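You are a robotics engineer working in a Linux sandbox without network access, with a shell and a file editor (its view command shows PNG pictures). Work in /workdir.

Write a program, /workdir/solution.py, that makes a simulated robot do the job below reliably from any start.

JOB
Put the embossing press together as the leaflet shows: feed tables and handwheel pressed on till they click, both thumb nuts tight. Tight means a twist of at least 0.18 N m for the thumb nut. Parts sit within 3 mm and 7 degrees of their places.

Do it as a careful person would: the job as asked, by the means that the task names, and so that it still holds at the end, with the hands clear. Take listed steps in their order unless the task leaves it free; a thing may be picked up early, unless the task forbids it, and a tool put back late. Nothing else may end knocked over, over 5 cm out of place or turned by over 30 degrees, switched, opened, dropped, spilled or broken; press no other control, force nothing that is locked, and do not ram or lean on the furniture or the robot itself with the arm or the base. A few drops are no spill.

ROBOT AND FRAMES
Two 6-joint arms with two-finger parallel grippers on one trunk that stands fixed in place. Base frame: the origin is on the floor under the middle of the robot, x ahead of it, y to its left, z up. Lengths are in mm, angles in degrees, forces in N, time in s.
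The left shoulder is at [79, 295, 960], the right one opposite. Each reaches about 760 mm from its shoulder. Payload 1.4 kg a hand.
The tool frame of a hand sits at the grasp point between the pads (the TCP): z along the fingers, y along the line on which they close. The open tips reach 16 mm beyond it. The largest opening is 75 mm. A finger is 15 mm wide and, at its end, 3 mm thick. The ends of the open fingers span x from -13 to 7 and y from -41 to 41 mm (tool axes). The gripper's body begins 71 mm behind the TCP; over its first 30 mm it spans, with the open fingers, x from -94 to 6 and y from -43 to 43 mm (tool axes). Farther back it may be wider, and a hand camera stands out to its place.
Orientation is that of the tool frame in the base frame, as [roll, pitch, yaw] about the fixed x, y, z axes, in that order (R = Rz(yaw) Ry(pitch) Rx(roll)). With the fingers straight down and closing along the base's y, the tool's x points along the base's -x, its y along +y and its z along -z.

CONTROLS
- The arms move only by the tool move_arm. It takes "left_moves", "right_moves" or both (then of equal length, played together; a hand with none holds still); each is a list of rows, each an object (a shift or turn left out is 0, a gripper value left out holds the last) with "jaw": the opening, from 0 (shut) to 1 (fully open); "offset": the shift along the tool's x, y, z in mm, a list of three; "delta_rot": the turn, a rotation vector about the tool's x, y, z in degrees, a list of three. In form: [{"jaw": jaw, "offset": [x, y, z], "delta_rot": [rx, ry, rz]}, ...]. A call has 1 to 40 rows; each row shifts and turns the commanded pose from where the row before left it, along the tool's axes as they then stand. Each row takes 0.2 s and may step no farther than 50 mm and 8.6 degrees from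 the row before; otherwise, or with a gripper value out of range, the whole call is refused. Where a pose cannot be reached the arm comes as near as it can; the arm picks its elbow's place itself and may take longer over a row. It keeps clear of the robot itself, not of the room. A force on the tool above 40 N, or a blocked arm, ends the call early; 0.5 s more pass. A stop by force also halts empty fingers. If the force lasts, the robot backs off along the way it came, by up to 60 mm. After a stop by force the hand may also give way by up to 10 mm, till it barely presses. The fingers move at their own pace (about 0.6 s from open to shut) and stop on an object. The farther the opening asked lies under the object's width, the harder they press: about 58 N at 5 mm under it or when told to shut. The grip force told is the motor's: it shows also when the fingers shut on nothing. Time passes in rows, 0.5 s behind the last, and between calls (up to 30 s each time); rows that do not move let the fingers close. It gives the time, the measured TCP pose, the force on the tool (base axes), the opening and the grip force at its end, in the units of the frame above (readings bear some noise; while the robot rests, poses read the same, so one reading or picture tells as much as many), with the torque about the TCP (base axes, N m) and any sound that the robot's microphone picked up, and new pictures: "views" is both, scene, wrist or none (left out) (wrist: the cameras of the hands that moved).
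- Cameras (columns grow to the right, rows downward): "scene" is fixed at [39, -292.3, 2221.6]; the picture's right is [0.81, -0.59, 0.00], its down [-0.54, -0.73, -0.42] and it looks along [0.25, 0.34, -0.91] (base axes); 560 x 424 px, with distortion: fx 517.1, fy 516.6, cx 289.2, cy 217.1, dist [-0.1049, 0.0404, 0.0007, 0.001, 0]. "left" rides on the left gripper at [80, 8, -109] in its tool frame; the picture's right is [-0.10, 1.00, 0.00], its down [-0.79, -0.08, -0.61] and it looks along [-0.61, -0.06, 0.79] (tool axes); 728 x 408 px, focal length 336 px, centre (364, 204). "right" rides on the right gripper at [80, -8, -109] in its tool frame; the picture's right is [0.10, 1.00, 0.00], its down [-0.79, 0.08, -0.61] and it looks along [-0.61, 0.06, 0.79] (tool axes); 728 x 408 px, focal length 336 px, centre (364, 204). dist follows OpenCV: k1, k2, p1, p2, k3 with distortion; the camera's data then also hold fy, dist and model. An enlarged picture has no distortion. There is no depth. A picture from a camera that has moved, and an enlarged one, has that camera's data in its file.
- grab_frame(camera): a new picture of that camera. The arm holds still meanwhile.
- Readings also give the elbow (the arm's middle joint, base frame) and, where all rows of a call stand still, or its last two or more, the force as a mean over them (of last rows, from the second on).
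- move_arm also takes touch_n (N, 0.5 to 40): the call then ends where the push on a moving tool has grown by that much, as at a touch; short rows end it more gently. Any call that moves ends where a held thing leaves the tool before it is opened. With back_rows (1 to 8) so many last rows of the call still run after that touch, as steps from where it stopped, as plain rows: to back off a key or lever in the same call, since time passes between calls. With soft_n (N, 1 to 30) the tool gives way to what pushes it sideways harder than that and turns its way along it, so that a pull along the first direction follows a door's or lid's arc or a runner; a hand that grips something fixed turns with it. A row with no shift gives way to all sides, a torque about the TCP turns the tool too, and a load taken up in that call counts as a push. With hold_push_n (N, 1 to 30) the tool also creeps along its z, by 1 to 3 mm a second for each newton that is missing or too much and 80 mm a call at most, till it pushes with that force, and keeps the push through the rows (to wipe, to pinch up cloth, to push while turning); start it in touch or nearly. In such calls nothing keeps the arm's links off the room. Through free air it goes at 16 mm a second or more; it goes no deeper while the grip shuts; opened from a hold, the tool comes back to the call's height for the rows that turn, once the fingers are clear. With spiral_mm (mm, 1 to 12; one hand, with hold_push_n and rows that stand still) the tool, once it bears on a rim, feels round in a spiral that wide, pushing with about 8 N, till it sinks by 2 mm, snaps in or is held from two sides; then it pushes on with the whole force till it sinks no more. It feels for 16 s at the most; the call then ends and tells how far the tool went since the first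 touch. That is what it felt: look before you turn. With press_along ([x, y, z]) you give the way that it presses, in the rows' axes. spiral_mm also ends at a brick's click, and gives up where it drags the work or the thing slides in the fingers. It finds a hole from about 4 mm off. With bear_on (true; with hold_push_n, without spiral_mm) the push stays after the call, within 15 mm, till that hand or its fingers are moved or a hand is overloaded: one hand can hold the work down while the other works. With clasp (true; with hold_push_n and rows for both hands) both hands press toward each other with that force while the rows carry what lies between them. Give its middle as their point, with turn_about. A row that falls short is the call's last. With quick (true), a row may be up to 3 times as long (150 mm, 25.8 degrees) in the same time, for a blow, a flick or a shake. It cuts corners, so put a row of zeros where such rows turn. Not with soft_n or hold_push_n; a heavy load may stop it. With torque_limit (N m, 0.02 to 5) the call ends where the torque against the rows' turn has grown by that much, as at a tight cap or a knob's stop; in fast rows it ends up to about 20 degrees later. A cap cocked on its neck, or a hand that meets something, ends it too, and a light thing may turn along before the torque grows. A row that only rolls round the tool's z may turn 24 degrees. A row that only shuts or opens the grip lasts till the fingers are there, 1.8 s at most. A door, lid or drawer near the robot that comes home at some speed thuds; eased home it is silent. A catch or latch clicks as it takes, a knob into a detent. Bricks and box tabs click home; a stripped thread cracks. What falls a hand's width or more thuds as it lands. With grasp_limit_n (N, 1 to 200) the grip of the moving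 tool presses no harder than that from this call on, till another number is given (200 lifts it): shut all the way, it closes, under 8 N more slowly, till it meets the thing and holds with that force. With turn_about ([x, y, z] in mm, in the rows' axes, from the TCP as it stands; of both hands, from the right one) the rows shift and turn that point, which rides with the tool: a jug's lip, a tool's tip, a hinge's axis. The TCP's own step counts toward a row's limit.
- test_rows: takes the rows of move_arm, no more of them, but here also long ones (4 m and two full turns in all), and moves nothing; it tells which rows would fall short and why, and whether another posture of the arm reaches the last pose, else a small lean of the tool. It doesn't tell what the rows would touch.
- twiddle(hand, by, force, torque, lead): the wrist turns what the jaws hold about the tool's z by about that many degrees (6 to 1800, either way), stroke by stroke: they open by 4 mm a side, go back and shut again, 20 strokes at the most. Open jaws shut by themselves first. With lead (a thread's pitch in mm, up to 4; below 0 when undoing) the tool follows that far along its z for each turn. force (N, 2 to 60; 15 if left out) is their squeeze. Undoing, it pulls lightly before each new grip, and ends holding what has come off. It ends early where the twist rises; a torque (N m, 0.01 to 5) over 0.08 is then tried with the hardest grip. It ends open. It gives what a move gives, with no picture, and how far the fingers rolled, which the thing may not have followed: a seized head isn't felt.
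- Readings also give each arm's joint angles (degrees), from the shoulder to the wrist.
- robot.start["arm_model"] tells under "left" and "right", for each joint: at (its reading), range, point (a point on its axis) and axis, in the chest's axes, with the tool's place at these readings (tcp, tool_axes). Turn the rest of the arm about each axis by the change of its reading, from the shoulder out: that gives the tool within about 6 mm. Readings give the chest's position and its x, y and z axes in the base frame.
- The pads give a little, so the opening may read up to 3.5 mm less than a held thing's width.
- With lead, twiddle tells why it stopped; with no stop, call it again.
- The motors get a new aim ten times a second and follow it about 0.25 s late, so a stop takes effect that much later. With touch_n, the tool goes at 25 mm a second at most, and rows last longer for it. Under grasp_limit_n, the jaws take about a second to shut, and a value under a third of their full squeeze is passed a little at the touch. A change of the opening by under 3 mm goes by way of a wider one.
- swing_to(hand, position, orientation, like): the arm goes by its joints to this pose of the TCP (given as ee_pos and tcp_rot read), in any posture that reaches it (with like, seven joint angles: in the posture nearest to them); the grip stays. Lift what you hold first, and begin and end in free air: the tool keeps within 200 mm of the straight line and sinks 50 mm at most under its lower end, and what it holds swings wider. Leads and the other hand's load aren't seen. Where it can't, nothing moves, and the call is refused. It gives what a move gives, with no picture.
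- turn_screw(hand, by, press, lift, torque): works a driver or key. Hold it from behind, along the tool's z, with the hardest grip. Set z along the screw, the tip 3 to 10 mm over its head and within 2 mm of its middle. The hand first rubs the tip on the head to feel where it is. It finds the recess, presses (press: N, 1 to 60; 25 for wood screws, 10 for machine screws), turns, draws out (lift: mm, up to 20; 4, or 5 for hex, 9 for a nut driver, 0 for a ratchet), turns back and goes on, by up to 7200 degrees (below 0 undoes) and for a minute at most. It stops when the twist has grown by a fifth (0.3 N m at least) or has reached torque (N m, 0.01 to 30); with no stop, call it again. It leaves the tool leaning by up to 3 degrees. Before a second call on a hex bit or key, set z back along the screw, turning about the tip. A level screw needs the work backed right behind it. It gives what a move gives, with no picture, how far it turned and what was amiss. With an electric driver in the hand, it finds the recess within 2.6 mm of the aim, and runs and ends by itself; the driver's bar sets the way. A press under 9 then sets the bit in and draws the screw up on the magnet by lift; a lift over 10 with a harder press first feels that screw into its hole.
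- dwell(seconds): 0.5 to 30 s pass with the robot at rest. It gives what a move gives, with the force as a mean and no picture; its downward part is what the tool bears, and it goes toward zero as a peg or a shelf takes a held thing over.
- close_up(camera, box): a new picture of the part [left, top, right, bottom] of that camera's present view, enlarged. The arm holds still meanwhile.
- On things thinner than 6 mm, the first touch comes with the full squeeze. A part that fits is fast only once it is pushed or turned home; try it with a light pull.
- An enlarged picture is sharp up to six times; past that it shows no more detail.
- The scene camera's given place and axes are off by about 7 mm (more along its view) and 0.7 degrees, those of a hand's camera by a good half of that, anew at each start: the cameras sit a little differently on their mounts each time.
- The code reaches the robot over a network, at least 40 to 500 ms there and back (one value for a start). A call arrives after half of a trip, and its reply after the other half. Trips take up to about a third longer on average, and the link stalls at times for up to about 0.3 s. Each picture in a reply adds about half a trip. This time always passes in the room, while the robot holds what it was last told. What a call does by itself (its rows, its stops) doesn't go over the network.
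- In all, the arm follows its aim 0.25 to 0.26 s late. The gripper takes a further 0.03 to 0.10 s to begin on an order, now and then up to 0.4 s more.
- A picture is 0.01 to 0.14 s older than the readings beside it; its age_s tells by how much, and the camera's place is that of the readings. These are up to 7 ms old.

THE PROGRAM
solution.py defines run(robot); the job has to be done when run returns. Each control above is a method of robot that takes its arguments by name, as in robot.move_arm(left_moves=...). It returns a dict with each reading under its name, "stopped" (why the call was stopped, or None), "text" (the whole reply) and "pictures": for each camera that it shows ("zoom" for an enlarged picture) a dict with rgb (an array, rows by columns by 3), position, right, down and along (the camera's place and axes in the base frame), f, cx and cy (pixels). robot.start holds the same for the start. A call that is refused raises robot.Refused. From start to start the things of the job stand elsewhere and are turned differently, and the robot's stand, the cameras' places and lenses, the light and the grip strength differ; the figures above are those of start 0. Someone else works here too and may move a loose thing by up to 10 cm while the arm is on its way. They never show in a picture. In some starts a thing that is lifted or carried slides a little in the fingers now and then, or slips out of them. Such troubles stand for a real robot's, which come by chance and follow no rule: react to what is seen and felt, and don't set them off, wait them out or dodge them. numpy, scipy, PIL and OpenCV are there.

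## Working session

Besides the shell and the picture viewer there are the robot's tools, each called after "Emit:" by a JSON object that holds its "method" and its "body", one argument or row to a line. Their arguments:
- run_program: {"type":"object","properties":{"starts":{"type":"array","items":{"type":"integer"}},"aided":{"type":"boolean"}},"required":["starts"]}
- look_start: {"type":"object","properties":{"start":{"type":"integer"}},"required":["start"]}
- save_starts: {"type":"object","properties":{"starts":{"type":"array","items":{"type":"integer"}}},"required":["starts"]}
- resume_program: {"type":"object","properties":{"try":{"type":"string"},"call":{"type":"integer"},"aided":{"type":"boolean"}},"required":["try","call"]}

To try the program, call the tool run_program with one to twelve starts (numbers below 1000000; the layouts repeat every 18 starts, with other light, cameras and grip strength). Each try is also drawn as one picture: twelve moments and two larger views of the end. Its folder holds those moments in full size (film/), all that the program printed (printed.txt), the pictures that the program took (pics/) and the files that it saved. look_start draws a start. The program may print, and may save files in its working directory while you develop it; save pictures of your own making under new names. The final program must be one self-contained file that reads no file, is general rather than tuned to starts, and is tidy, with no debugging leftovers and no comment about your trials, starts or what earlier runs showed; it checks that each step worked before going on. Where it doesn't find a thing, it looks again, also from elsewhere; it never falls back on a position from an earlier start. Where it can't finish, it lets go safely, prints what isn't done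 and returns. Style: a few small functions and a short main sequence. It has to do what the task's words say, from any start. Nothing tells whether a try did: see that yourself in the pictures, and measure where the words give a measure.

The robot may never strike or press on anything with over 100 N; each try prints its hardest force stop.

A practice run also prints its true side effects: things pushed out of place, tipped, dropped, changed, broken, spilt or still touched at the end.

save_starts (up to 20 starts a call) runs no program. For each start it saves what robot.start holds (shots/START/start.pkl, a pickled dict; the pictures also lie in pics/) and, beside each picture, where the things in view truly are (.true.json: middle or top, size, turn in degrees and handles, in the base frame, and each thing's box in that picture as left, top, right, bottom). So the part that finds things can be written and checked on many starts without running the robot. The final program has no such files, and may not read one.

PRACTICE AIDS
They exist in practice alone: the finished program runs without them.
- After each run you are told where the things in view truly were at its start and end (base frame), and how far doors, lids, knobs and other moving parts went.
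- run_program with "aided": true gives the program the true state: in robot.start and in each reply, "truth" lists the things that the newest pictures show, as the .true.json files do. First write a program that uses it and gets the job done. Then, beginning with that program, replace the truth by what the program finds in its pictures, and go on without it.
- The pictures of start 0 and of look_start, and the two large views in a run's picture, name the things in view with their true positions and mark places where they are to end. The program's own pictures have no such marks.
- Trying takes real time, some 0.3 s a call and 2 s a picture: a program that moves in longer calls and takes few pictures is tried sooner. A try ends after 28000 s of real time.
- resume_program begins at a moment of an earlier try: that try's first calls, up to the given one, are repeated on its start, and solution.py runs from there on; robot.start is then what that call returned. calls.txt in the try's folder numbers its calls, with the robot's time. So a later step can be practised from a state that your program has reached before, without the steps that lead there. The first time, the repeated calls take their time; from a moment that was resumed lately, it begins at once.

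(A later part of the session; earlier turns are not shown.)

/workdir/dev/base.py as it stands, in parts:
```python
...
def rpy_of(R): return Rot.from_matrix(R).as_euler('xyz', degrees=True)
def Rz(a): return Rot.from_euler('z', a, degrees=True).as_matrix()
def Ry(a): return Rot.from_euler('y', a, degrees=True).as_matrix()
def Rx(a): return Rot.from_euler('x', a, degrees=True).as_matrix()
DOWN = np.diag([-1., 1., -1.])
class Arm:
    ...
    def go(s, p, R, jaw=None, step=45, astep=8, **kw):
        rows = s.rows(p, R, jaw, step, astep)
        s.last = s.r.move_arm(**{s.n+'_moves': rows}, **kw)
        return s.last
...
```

View /workdir/runs/003_start5/pics/001_zoom.png

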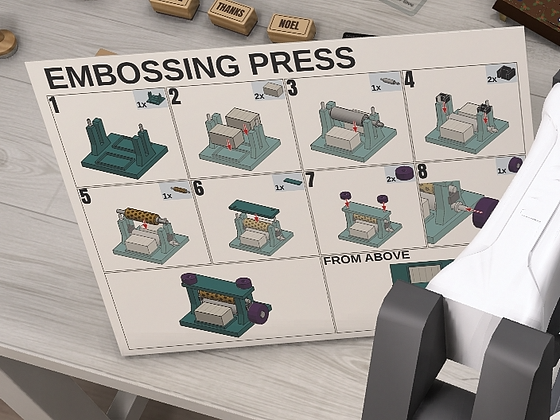

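View /workdir/runs/003_start5/pics/003_left.png

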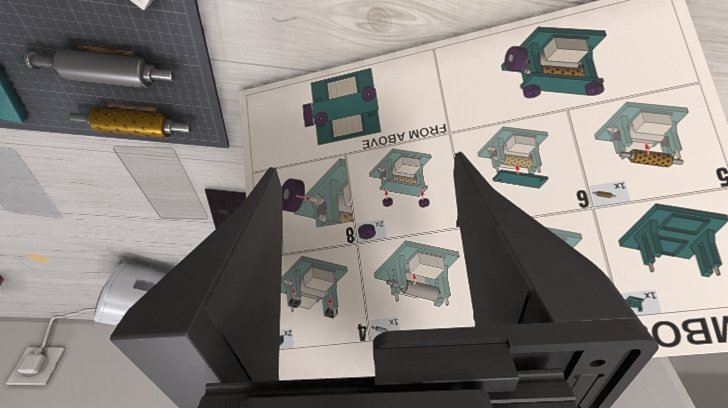

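```bash
cd /workdir; cat dev/base.py > solution.py; cat >> solution.py <<'E'
def run(robot):
    L = Arm(robot,'left'); Rr = Arm(robot,'right')
    r=L.go([300,330,980], Rz(10)@Ry(-15)@DOWN)
    r=L.go([290,450,940], Rz(22)@Ry(-40)@DOWN, views='wrist'); print(r['text'])
    r=L.go([270,520,990], Rz(22)@Ry(-15)@DOWN, views='wrist'); print(r['text'])
    r=L.go([250,300,960], Rz(0)@Ry(0)@DOWN, views='wrist'); print(r['text'])
    r=L.go([450,230,900], Rz(0)@Ry(0)@DOWN, views='wrist'); print(r['text'])
    r=L.go([450,70,940], Rz(0)@Ry(0)@DOWN, views='wrist'); print(r['text'])
    r=L.go([350,200,900], Rz(0)@Ry(0)@DOWN, views='wrist'); print(r['text'])
    r=L.go([300,250,990], Rz(0)@Ry(0)@DOWN, views='wrist'); print(r['text'])
    r=Rr.go([460,-150,890], Rz(0)@Ry(0)@DOWN, views='wrist'); print(r['text'])
    r=Rr.go([460,-450,990], Rz(0)@Ry(0)@DOWN, views='wrist'); print(r['text'])
    r=L.go([300,50,990], Rz(0)@Ry(0)@DOWN, views='wrist'); print(r['text'])
    for i in range(4):
        for j in range(3):
            robot.close_up(camera='scene', box=[68+i*46+j*7,98+j*32-i*4,68+i*46+j*7+56,98+j*32-i*4+42])
E
```

```text
(no output)
```

Emit:
{"method": "run_program", "body": {
  "starts": [5]
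}}

```text
start 5: the program ran to its end; ended at 24 s after 23 calls; force stops 0; side effects: none; picture: runs/004_start5/film.png
truly, at the start (base frame, mm): press frame middle [407.0, 69.0, 814.0], turned 80.0 degrees; steel roller middle [401.0, 232.0, 780.0], turned 180.0 degrees; brass roller middle [466.0, 240.0, 780.0], turned 180.0 degrees; bearing block middle [269.0, -161.0, 769.0], turned -74.0 degrees; bearing block middle [412.0, -37.0, 775.0], turned -171.0 degrees; bridge bar middle [470.0, -145.0, 778.0], turned -90.0 degrees; feed table middle [298.0, 307.0, 781.0], turned -39.0 degrees; thumb nut middle [262.0, -37.0, 768.0], turned -3.0 degrees; feed table middle [275.0, 156.0, 780.0], turned -163.0 degrees; thumb nut middle [350.0, -86.0, 774.0], turned 19.0 degrees; handwheel middle [391.0, -195.0, 790.0], turned 180.0 degrees; grey kit board middle [395.0, 50.0, 765.0], turned -90.0 degrees; press leaflet middle [430.0, 590.0, 893.0], turned -68.0 degrees; cutting plate middle [595.0, 231.0, 761.0], turned -85.0 degrees; card blank middle [580.0, -420.0, 760.0], turned -83.0 degrees; card blank middle [570.0, -330.0, 760.0], turned -93.0 degrees
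truly, at the end (base frame, mm): press frame middle [407.0, 69.0, 814.0], turned 80.0 degrees; steel roller middle [401.0, 232.0, 780.0], turned 180.0 degrees; brass roller middle [466.0, 240.0, 780.0], turned 180.0 degrees; bearing block middle [269.0, -161.0, 769.0], turned -74.0 degrees; bearing block middle [412.0, -37.0, 775.0], turned -171.0 degrees; bridge bar middle [470.0, -145.0, 778.0], turned -90.0 degrees; feed table middle [298.0, 307.0, 781.0], turned -39.0 degrees; thumb nut middle [262.0, -37.0, 768.0], turned -3.0 degrees; feed table middle [275.0, 156.0, 780.0], turned -163.0 degrees; thumb nut middle [350.0, -86.0, 774.0], turned 19.0 degrees; handwheel middle [391.0, -195.0, 790.0], turned 180.0 degrees; card blank middle [570.0, -330.0, 760.0], turned -93.0 degrees; grey kit board middle [395.0, 50.0, 765.0], turned -90.0 degrees; card blank middle [580.0, -420.0, 760.0], turned -83.0 degrees; card blank middle [575.0, -245.0, 760.0], turned -86.0 degrees; rest block middle [470.0, -145.0, 773.0], turned -90.0 degrees
20.3]
left joints allow a turn about the tool's z of: [130.0, -120.0]
chest position: [-0.1, 0.1, 960.0]
chest axes: [[1.0, 0.0, 0.0], [0.0, 1.0, 0.0], [0.0, 0.0, 1.0]]
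t: 15.4
left_ee_pos: [296.5, 279.3, 976.5]
left_tcp_rot: [-179.8, -0.7, -179.8]
left_force: [0.4, -0.5, -1.7]
left_torque: [0.0, -0.06, 0.04]
left_grip_width: 74.9
left_grasp_force: 0.0
left_joint angles: [4.1, 2.6, 0.0, 102.8, 75.3, 89.7, 4.2]
left_elbow: [90.7, 299.7, 1223.7]
right_ee_pos: [459.0, -151.8, 895.2]
right_tcp_rot: [179.7, 0.4, -179.9]
right_force: [-6.8, -3.0, -0.1]
right_torque: [0.0, -0.07, 0.05]
right_grip_width: 74.9
right_grasp_force: 0.0
right_joint angles: [18.5, 47.0, 0.0, 57.8, 74.7, 89.9, 18.4]
right_elbow: [261.6, -232.3, 1141.9]
right joints allow a turn about the tool's z of: [100.0, -140.0]
chest position: [-0.1, 0.1, 960.0]
chest axes: [[1.0, 0.0, 0.0], [0.0, 1.0, 0.0], [0.0, 0.0, 1.0]]
t: 17.7
left_ee_pos: [296.6, 279.3, 976.7]
left_tcp_rot: [-179.8, -0.7, -179.8]
left_force: [-0.5, -0.4, -2.8]
left_torque: [-0.01, -0.03, 0.03]
left_grip_width: 74.9
left_grasp_force: 0.0
left_joint angles: [4.0, 2.6, 0.0, 102.8, 75.3, 89.7, 4.2]
left_elbow: [90.7, 299.7, 1223.7]
right_ee_pos: [458.8, -375.2, 967.2]
right_tcp_rot: [-179.6, 0.7, 179.6]
right_force: [-0.3, 0.4, 0.4]
right_torque: [-0.04, 0.03, -0.04]
right_grip_width: 74.9
right_grasp_force: 0.0
right_joint angles: [-9.5, 42.8, 0.0, 48.5, 87.9, 90.3, -9.2]
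right_elbow: [256.4, -333.6, 1154.9]
right hand out of reach, approached as far as the arm can: row 7 (row 7: joint 4 at its end (1 is at the shoulder); short by 40.0 mm and 0.0 degrees)
right joints allow a turn about the tool's z of: [130.0, -110.0]
chest position: [-0.1, 0.1, 960.0]
chest axes: [[1.0, 0.0, 0.0], [0.0, 1.0, 0.0], [0.0, 0.0, 1.0]]
t: 19.5
left_ee_pos: [298.3, 81.5, 984.1]
left_tcp_rot: [-179.2, 0.1, -180.0]
left_force: [-5.6, 4.7, -3.7]
left_torque: [-0.04, 0.0, -0.05]
left_grip_width: 74.9
left_grasp_force: 0.0
left_joint angles: [37.5, 18.3, 0.0, 82.3, 78.8, 89.5, 37.5]
left_elbow: [142.8, 235.5, 1209.1]
right_ee_pos: [458.7, -375.5, 967.1]
right_tcp_rot: [-179.5, 0.7, 179.6]
right_force: [-2.0, -0.1, -0.3]
right_torque: [-0.05, 0.0, 0.01]
right_grip_width: 74.9
right_grasp_force: 0.0
right_joint angles: [-9.6, 42.8, 0.0, 48.5, 88.0, 90.3, -9.2]
right_elbow: [256.4, -333.6, 1154.9]
left joints allow a turn about the tool's z of: [160.0, -80.0]
chest position: [-0.1, 0.1, 960.0]
chest axes: [[1.0, 0.0, 0.0], [0.0, 1.0, 0.0], [0.0, 0.0, 1.0]]
```

```bash
cd /workdir; ls runs/004_start5/pics/*.png | xargs -n1 basename | tr '\n' ' '; cat > dev/m.py <<'E'
#!/usr/bin/env python3
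"""montage: m.py out cols scale [rot] files..."""
import sys,cv2,numpy as np,os
out,cols,sc=sys.argv[1],int(sys.argv[2]),float(sys.argv[3]); fs=sys.argv[4:]
rot=fs[0]=='rot'
if rot: fs=fs[1:]
ims=[]
for f in fs:
    crop=None
    if '@' in f: f,c=f.split('@'); crop=[int(x) for x in c.split(',')]
    im=cv2.imread(f)
    if crop: im=im[crop[1]:crop[3],crop[0]:crop[2]]
    if rot: im=im[::-1,::-1].copy()
    im=cv2.resize(im,None,fx=sc,fy=sc,interpolation=cv2.INTER_CUBIC if sc>1 else cv2.INTER_AREA)
    cv2.putText(im,os.path.basename(f)[:-4],(3,14),0,0.5,(0,0,255),1); ims.append(im)
H=max(i.shape[0] for i in ims);W=max(i.shape[1] for i in ims)
M=np.zeros((H*((len(ims)+cols-1)//cols),W*cols,3),np.uint8)
for k,i in enumerate(ims): M[k//cols*H:k//cols*H+i.shape[0],k%cols*W:k%cols*W+i.shape[1]]=i
cv2.imwrite(out,M)
E
P=runs/004_start5/pics; python3 dev/m.py dev/a.png 3 1 $P/01[2356789]_zoom.png $P/02[12]_zoom.png;  python3 dev/m.py dev/b.png 2 1 rot $P/00[235679]_*.png
```

```text
000_left.png 000_right.png 000_scene.png 002_left.png 003_left.png 004_left.png 006_left.png 007_left.png 008_left.png 010_left.png 011_right.png 012_right.png 014_left.png 015_zoom.png 016_zoom.png 017_zoom.png 018_zoom.png 019_zoom.png 020_zoom.png 021_zoom.png 022_zoom.png 023_zoom.png 024_zoom.png 026_zoom.png 027_zoom.png 
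```

View /workdir/dev/a.png

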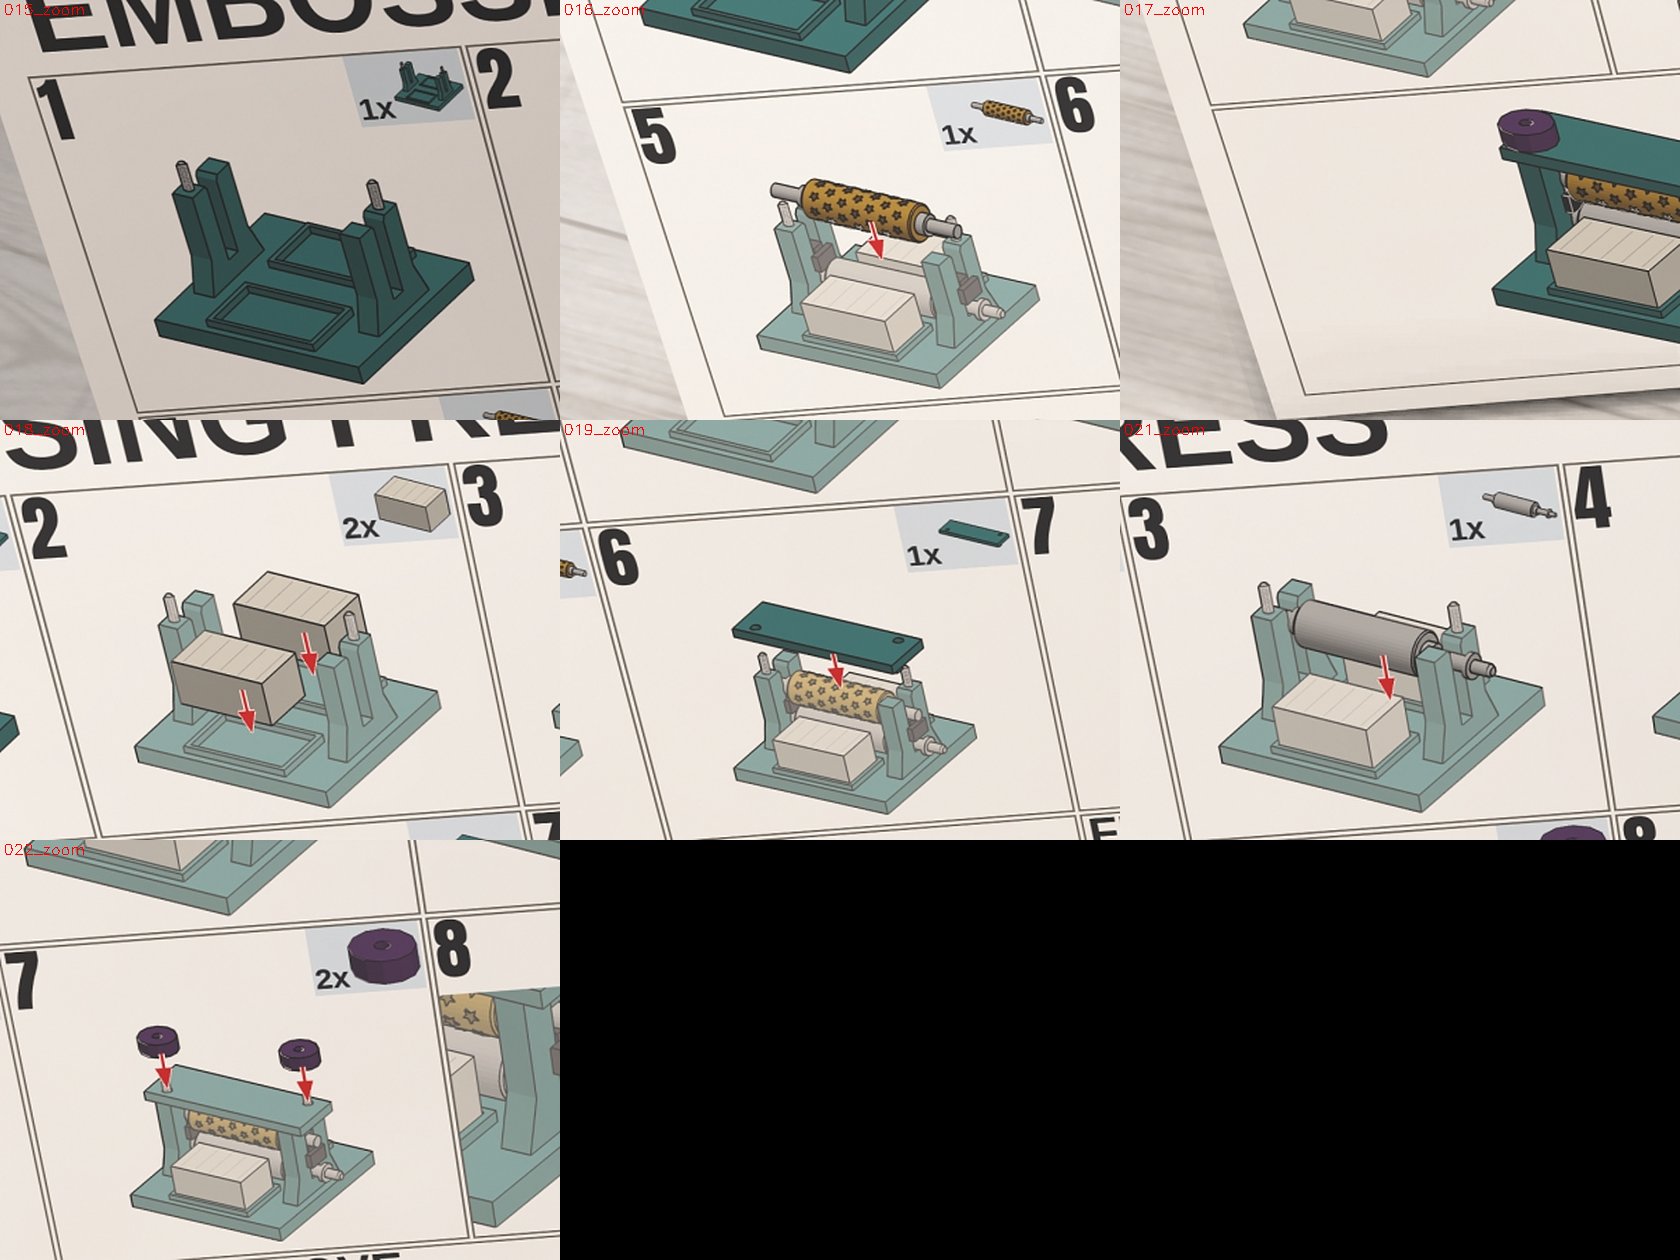

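View /workdir/dev/b.png

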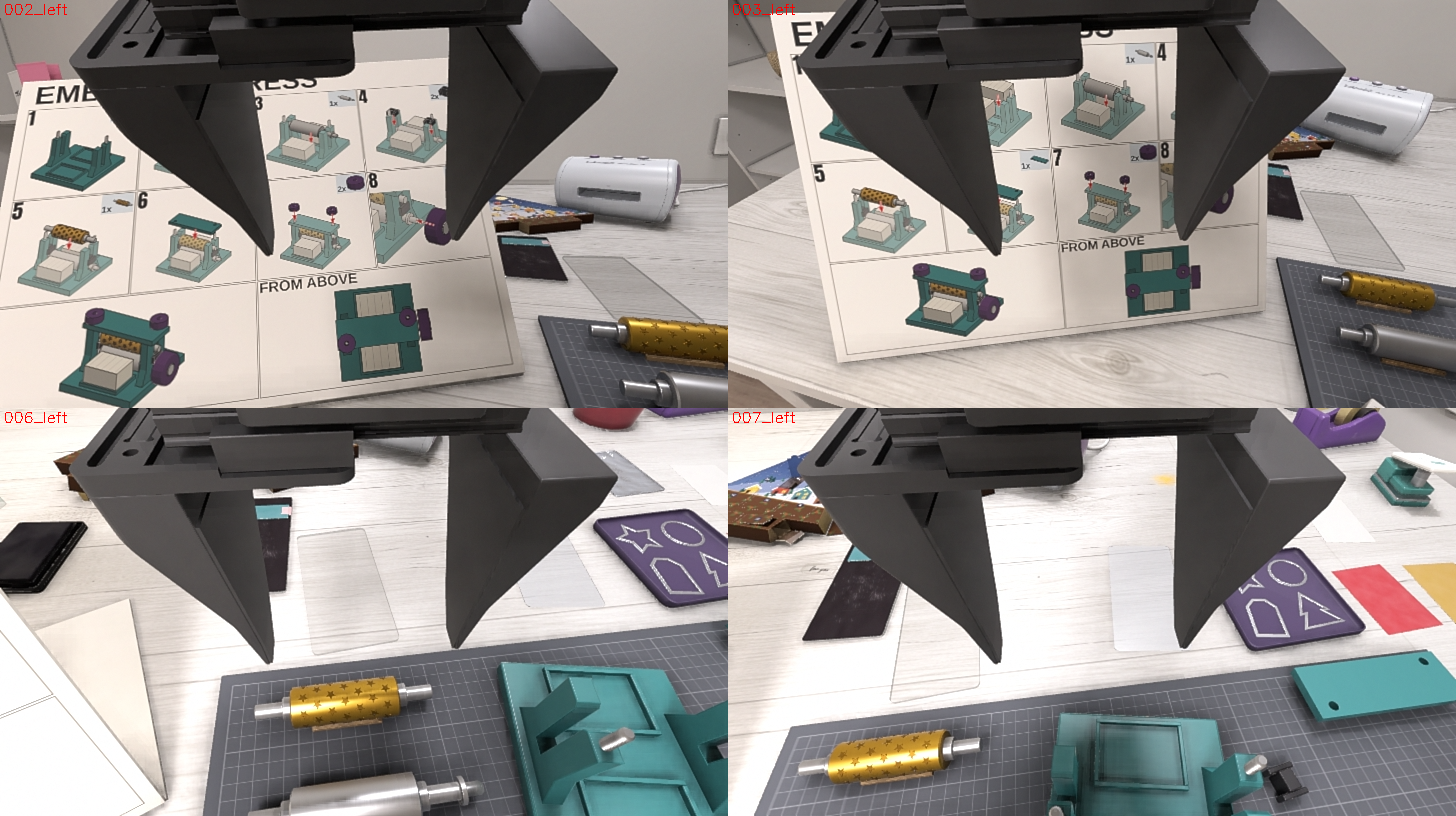

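```bash
cd /workdir; P=runs/004_start5/pics; python3 dev/m.py dev/b.png 2 1 rot $P/004_left.png $P/008_left.png $P/011_right.png $P/014_left.png; python3 dev/m.py dev/a.png 3 1 $P/02[467]_zoom.png
```

```text
(no output)
```

View /workdir/dev/b.png

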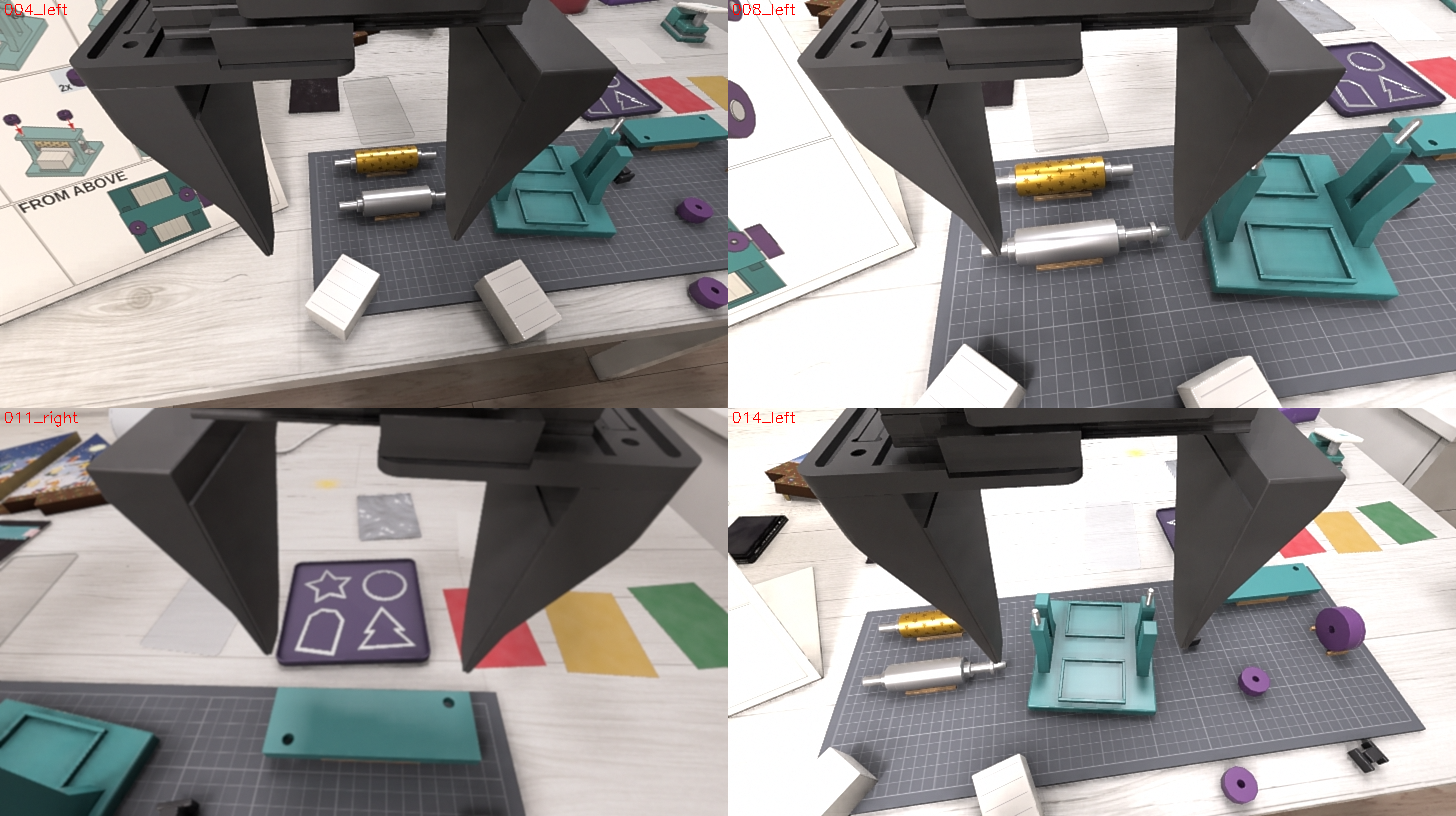

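View /workdir/dev/a.png

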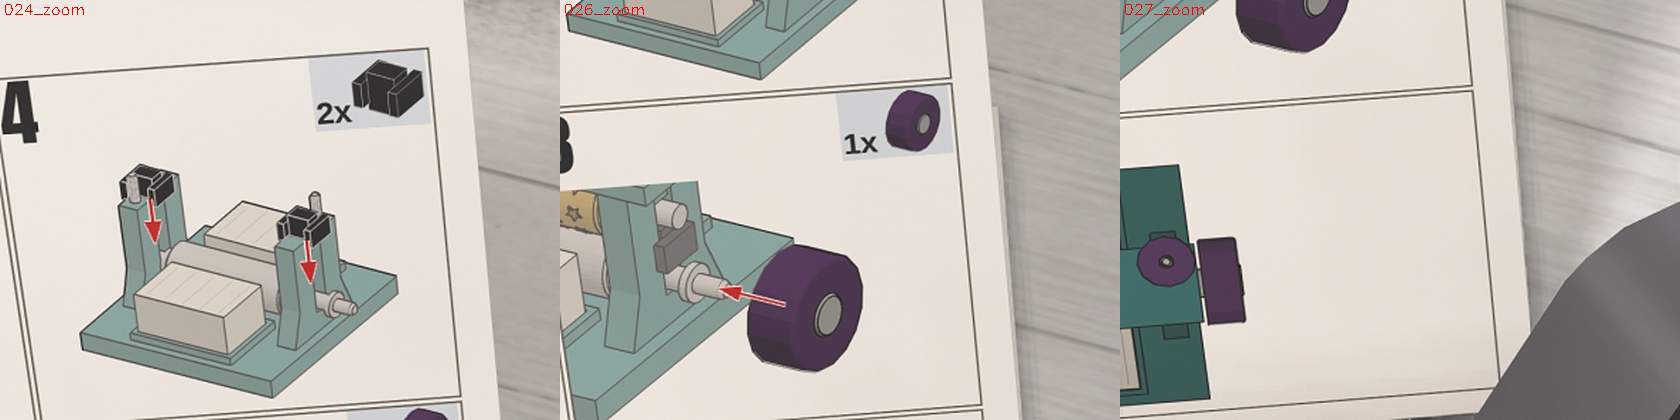

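```bash
cd /workdir; cat >> dev/base.py <<'E'
JOINTS=[0,1,3,4,5,6]
class Kin:
    def __init__(s, start, name):
        m=start['arm_model'][name]
        s.at=np.array(m['at'])[JOINTS]; s.lim=np.array(m['range'])[JOINTS]
        s.pt=np.array(m['point'])[JOINTS]+np.array(start['chest position']); ax=np.array(m['axis'])[JOINTS]
        s.ax=ax/np.linalg.norm(ax,axis=1)[:,None]
        s.tcp=np.array(m['tcp'])+np.array(start['chest position'])
        s.R0=Rot.from_matrix(np.array(m['tool_axes']).T).as_matrix()
    def fk(s,q,jac=False):
        R=np.eye(3); t=np.zeros(3); A=[];P=[]
        for i in range(6):
            A.append(R@s.ax[i]); P.append(R@s.pt[i]+t)
            r=cv2.Rodrigues(s.ax[i]*np.radians(q[i]-s.at[i]))[0]
            t=t+R@(s.pt[i]-r@s.pt[i]); R=R@r
        p=R@s.tcp+t
        if jac:
            A=np.array(A);P=np.array(P)
            return p,R@s.R0,np.vstack([np.cross(A,p-P).T,A.T])
        return p,R@s.R0
    def ik(s,p,R,q=None):
        q=s.at.copy() if q is None else np.array(q,float)
        for it in range(60):
            pp,RR,J=s.fk(q,True)
            e=np.r_[p-pp,150*cv2.Rodrigues(R@RR.T)[0].ravel()]; J[3:]*=150
            if np.abs(e).max()<0.05: break
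            d=np.degrees(np.linalg.solve(J.T@J+25*np.eye(6),J.T@e)); d*=min(1,20/np.abs(d).max())
            q=q+d
        margin=np.minimum(q-s.lim[:,0],s.lim[:,1]-q).min()
        return q,(margin if np.abs(e).max()<0.5 else -99)
E
cat > dev/t.py <<'E'
import sys; sys.path.insert(0,'dev')
from base import *
d=pickle.load(open('shots/5/start.pkl','rb'))
np.set_printoptions(precision=1,suppress=True,linewidth=150)
K=Kin(d,'left')
for q,p in [([37.5,18.3,82.3,78.8,89.5,37.5],[298.3,81.5,984.1]),([-37.3,2.6,94.5,69.4,84.7,-21.7],[297.5,482.2,1009.1])]:
    pp,R=K.fk(q); print(pp,p,rpy_of(R))
K2=Kin(d,'right'); pp,R=K2.fk([18.5,47,57.8,74.7,89.9,18.4]); print(pp,[459.0,-151.8,895.2],rpy_of(R))
print('max height tool down; radial distance from (60,300)')
for r in range(150,700,50):
    zs=[z for z in range(770,1100,5) if K.ik(np.array([60+r,300,z]),DOWN)[1]>0]
    zs2=[z for z in range(770,1100,5) if K.ik(np.array([60+r,300,z]),Ry(-15)@DOWN)[1]>0]
    zs3=[z for z in range(770,1100,5) if K.ik(np.array([60+r,300,z]),Ry(-30)@DOWN)[1]>0]
    print(r,zs[:1],zs[-1:],zs2[:1],zs2[-1:],zs3[:1],zs3[-1:])
E
python3 dev/t.py
```

```text
[298.4  81.5 984.1] [298.3, 81.5, 984.1] [-179.2    0.2  180. ]
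[ 297.3  482.  1009. ] [297.5, 482.2, 1009.1] [ 179.8   14.5 -165.1]
[ 459.1 -151.5  894.9] [459.0, -151.8, 895.2] [ 179.7    0.4 -179.9]
max height tool down; radial distance from (60,300)
150 [770] [1020] [770] [1065] [800] [1095]
200 [770] [1030] [770] [1085] [770] [1095]
250 [770] [1030] [770] [1090] [770] [1095]
300 [770] [1020] [770] [1090] [770] [1095]
350 [770] [1000] [770] [1075] [770] [1095]
400 [770] [965] [770] [1055] [770] [1095]
450 [770] [905] [770] [1015] [770] [1095]
500 [] [] [770] [950] [770] [1060]
550 [] [] [770] [800] [770] [985]
600 [] [] [] [] [770] [865]
650 [] [] [] [] [] []
```

```bash
cd /workdir; cat >> dev/base.py <<'E'
def cam_in_tool(name):
    s = 1 if name=='left' else -1
    right=np.array([-0.10*s,1,0]); along=np.array([-0.61,-0.06*s,0.79])
    return np.array([80,8*s,-109.]), along/np.linalg.norm(along)
def proj(pic,P):
    d=np.atleast_2d(P)-pic['position']
    z=d@pic['along']
    return np.c_[pic['cx']+pic['f']*(d@pic['right'])/z, pic['cy']+pic['f']*(d@pic['down'])/z]
def keep(name,obj):
    pickle.dump(obj,open(name+'.pkl','wb'))
E
cat dev/base.py > solution.py; cat >> solution.py <<'E'
def run(robot):
    A={n:Arm(robot,n) for n in('left','right')}; K={n:Kin(robot.start,n) for n in A}
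    def view(tag,n,T,d,yaw,pitch,zoom,roll=0):
        a=A[n]; T=np.array(T,float)
        R=Rz(yaw)@Ry(-pitch)@Rx(roll)@DOWN
        c,al=cam_in_tool(n); p=T-R@(c+d*al)
        q,m=K[n].ik(p,R)
        if m<1 or p[2]<815: print('skip',tag,m,p.round()); return
        top=max(a.p[2],p[2],900)
        rows=a.rows([*a.p[:2],top],a.R)+a.rows([*p[:2],top],R)+a.rows(p,R)+[{}]*2
        r=robot.move_arm(**{n+'_moves':rows},views='wrist')
        if r['stopped']: print(tag,r['stopped'])
        pic=r['pictures'][n]; u=proj(pic,T)[0]; w,h=364/zoom,204/zoom
        z=robot.close_up(camera=n,box=[int(u[0]-w),int(u[1]-h),int(u[0]+w),int(u[1]+h)])
        keep(tag,dict(r=r,z=z['pictures']['zoom'],box=[int(u[0]-w),int(u[1]-h),int(u[0]+w),int(u[1]+h)],hand=n,cmd=(p,R)))
    A['right'].go([250,-350,990],DOWN)
    F=[380,0,805]
    for i,(y,p,d) in enumerate([(0,0,300),(-45,0,300),(-90,0,300),(-130,0,300),(-90,30,300),(-35,30,300)]): view(f'frame{i}','left',F,d,y,p,1.7)
    for i,(y,p,d) in enumerate([(0,0,230),(-60,10,230),(60,0,230)]): view(f'steel{i}','left',[351,182,780],d,y,p,2.3)
    for i,(y,p,d) in enumerate([(0,0,230),(-60,10,230)]): view(f'brass{i}','left',[416,190,780],d,y,p,2.3)
    for i,(y,p,d) in enumerate([(-40,0,230),(-100,20,230)]): view(f'table{i}','left',[262,38,781],d,y,p,2.6)
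    A['left'].go([250,350,990],DOWN)
    for i,(y,p,d) in enumerate([(0,0,300),(60,0,300),(110,10,300)]): view(f'frameR{i}','right',F,d,y,p,1.7)
    for i,(y,p,d) in enumerate([(0,0,220),(-45,10,220),(10,30,260),(60,0,260)]): view(f'block{i}','right',[398,-98,775],d,y,p,3.5)
    for i,(y,p,d) in enumerate([(0,0,220),(70,0,220)]): view(f'nut{i}','right',[286,-198,774],d,y,p,3.5)
    for i,(y,p,d) in enumerate([(0,0,230),(80,15,230),(-70,15,230)]): view(f'wheel{i}','right',[341,-245,790],d,y,p,3)
    for i,(y,p,d) in enumerate([(0,0,230),(60,25,280),(-75,25,280)]): view(f'bridge{i}','right',[420,-195,780],d,y,p,2)
E
```

```text
(no output)
```

Emit:
{"method": "run_program", "body": {
  "starts": [12]
}}

```text
start 12: the program ran to its end; ended at 145 s after 58 calls; force stops 0; side effects: none; picture: runs/005_start12/film.png
truly, at the start (base frame, mm): press frame middle [380.0, 0.0, 814.0], turned -90.0 degrees; steel roller middle [351.0, 182.0, 780.0], turned 180.0 degrees; brass roller middle [416.0, 190.0, 780.0], turned 180.0 degrees; bearing block middle [224.0, -40.0, 770.0], turned -100.0 degrees; bearing block middle [398.0, -98.0, 775.0], turned -174.0 degrees; bridge bar middle [420.0, -195.0, 778.0], turned -90.0 degrees; feed table middle [222.0, 217.0, 780.0], turned -177.0 degrees; thumb nut middle [286.0, -198.0, 774.0], turned 142.0 degrees; feed table middle [262.0, 38.0, 781.0], turned 121.0 degrees; thumb nut middle [226.0, -174.0, 770.0], turned 59.0 degrees; handwheel middle [341.0, -245.0, 790.0], turned 180.0 degrees; grey kit board middle [345.0, 0.0, 765.0], turned -90.0 degrees; rest block middle [420.0, -195.0, 773.0], turned -90.0 degrees; cutting plate middle [545.0, 181.0, 761.0], turned -85.0 degrees; tag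 die middle [512.0, -149.0, 764.0], turned -98.0 degrees; tree die middle [517.0, -203.0, 764.0], turned -84.0 degrees
truly, at the end (base frame, mm): press frame middle [380.0, 0.0, 814.0], turned -90.0 degrees; steel roller middle [351.0, 182.0, 780.0], turned 180.0 degrees; brass roller middle [416.0, 190.0, 780.0], turned 180.0 degrees; bearing block middle [224.0, -40.0, 770.0], turned -100.0 degrees; bearing block middle [398.0, -98.0, 775.0], turned -174.0 degrees; bridge bar middle [420.0, -195.0, 778.0], turned -90.0 degrees; feed table middle [222.0, 217.0, 780.0], turned -177.0 degrees; thumb nut middle [286.0, -198.0, 774.0], turned 142.0 degrees; feed table middle [262.0, 38.0, 781.0], turned 121.0 degrees; thumb nut middle [226.0, -174.0, 770.0], turned 59.0 degrees; handwheel middle [341.0, -245.0, 790.0], turned 180.0 degrees; grey kit board middle [345.0, 0.0, 765.0], turned -90.0 degrees; rest block middle [420.0, -195.0, 773.0], turned -90.0 degrees; tag die middle [512.0, -149.0, 764.0], turned -98.0 degrees; tree die middle [517.0, -203.0, 764.0], turned -84.0 degrees; frosted plastic shim middle [565.0, -35.0, 760.0], turned -97.0 degrees
```

```bash
cd /workdir; cat runs/005_start12/printed.txt; cat > dev/ex.py <<'E'
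import pickle,glob,sys,cv2,os
d=sys.argv[1]
os.makedirs(d+'/v',exist_ok=True)
for f in glob.glob(d+'/*.pkl'):
    k=pickle.load(open(f,'rb')); n=os.path.basename(f)[:-4]
    cv2.imwrite(f'{d}/v/{n}.png',k['z']['rgb'][:,:,::-1])
E
python3 dev/ex.py runs/005_start12; P=runs/005_start12/v;  python3 dev/m.py dev/a.png 2 1 rot $P/frame[0-5].png;  python3 dev/m.py dev/b.png 2 1 rot $P/block*.png $P/nut*.png
```

```text
(no output)
```

View /workdir/dev/a.png

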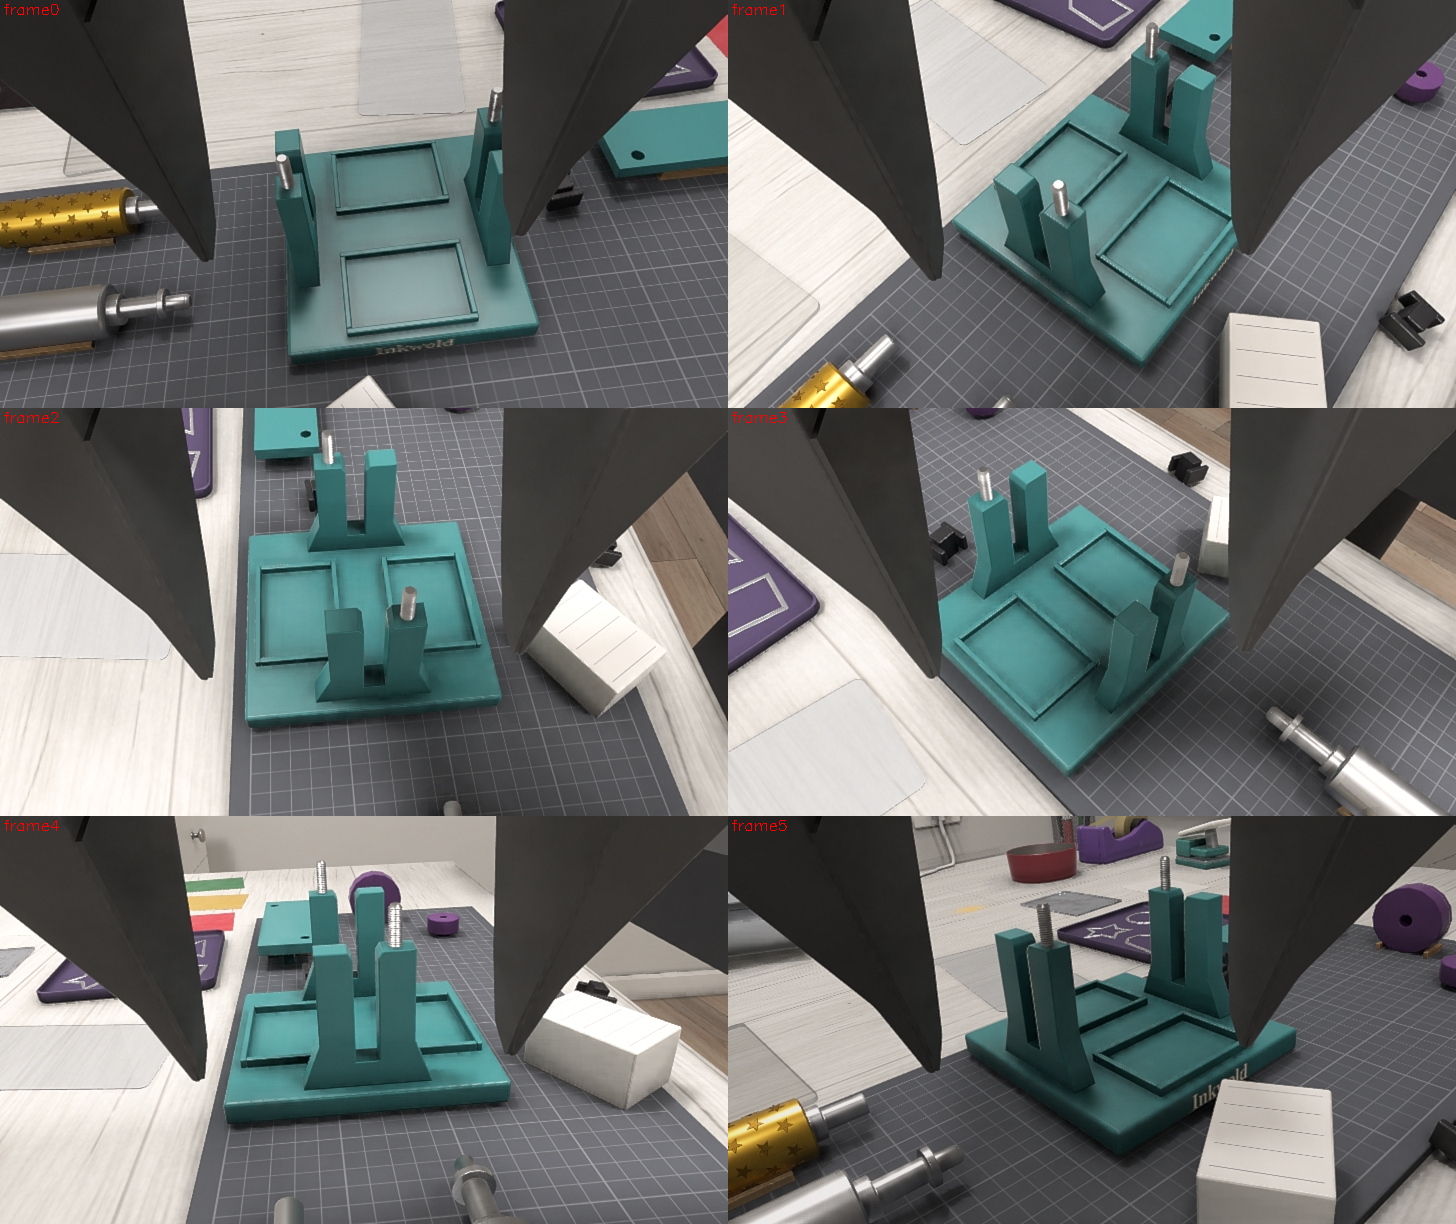

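View /workdir/dev/b.png

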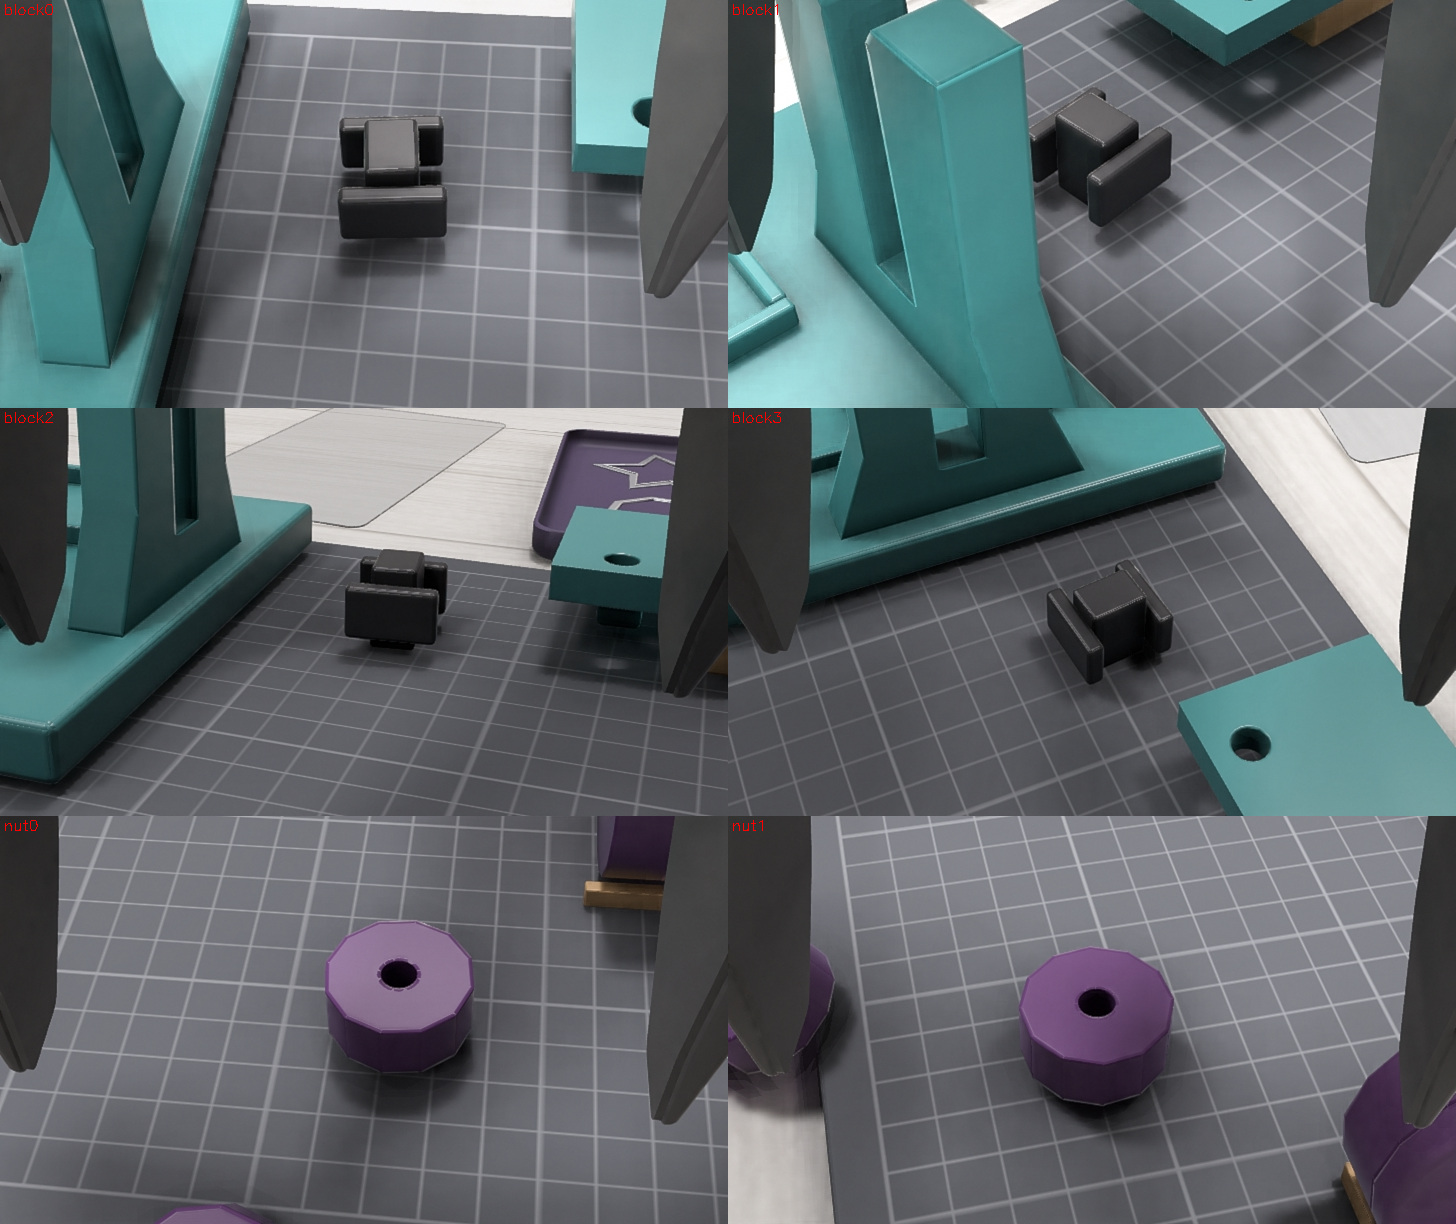

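```bash
cd /workdir; P=runs/005_start12/v;  python3 dev/m.py dev/a.png 2 1 rot $P/steel[01].png $P/brass0.png $P/table1.png $P/wheel[12].png $P/bridge[12].png
```

```text
(no output)
```

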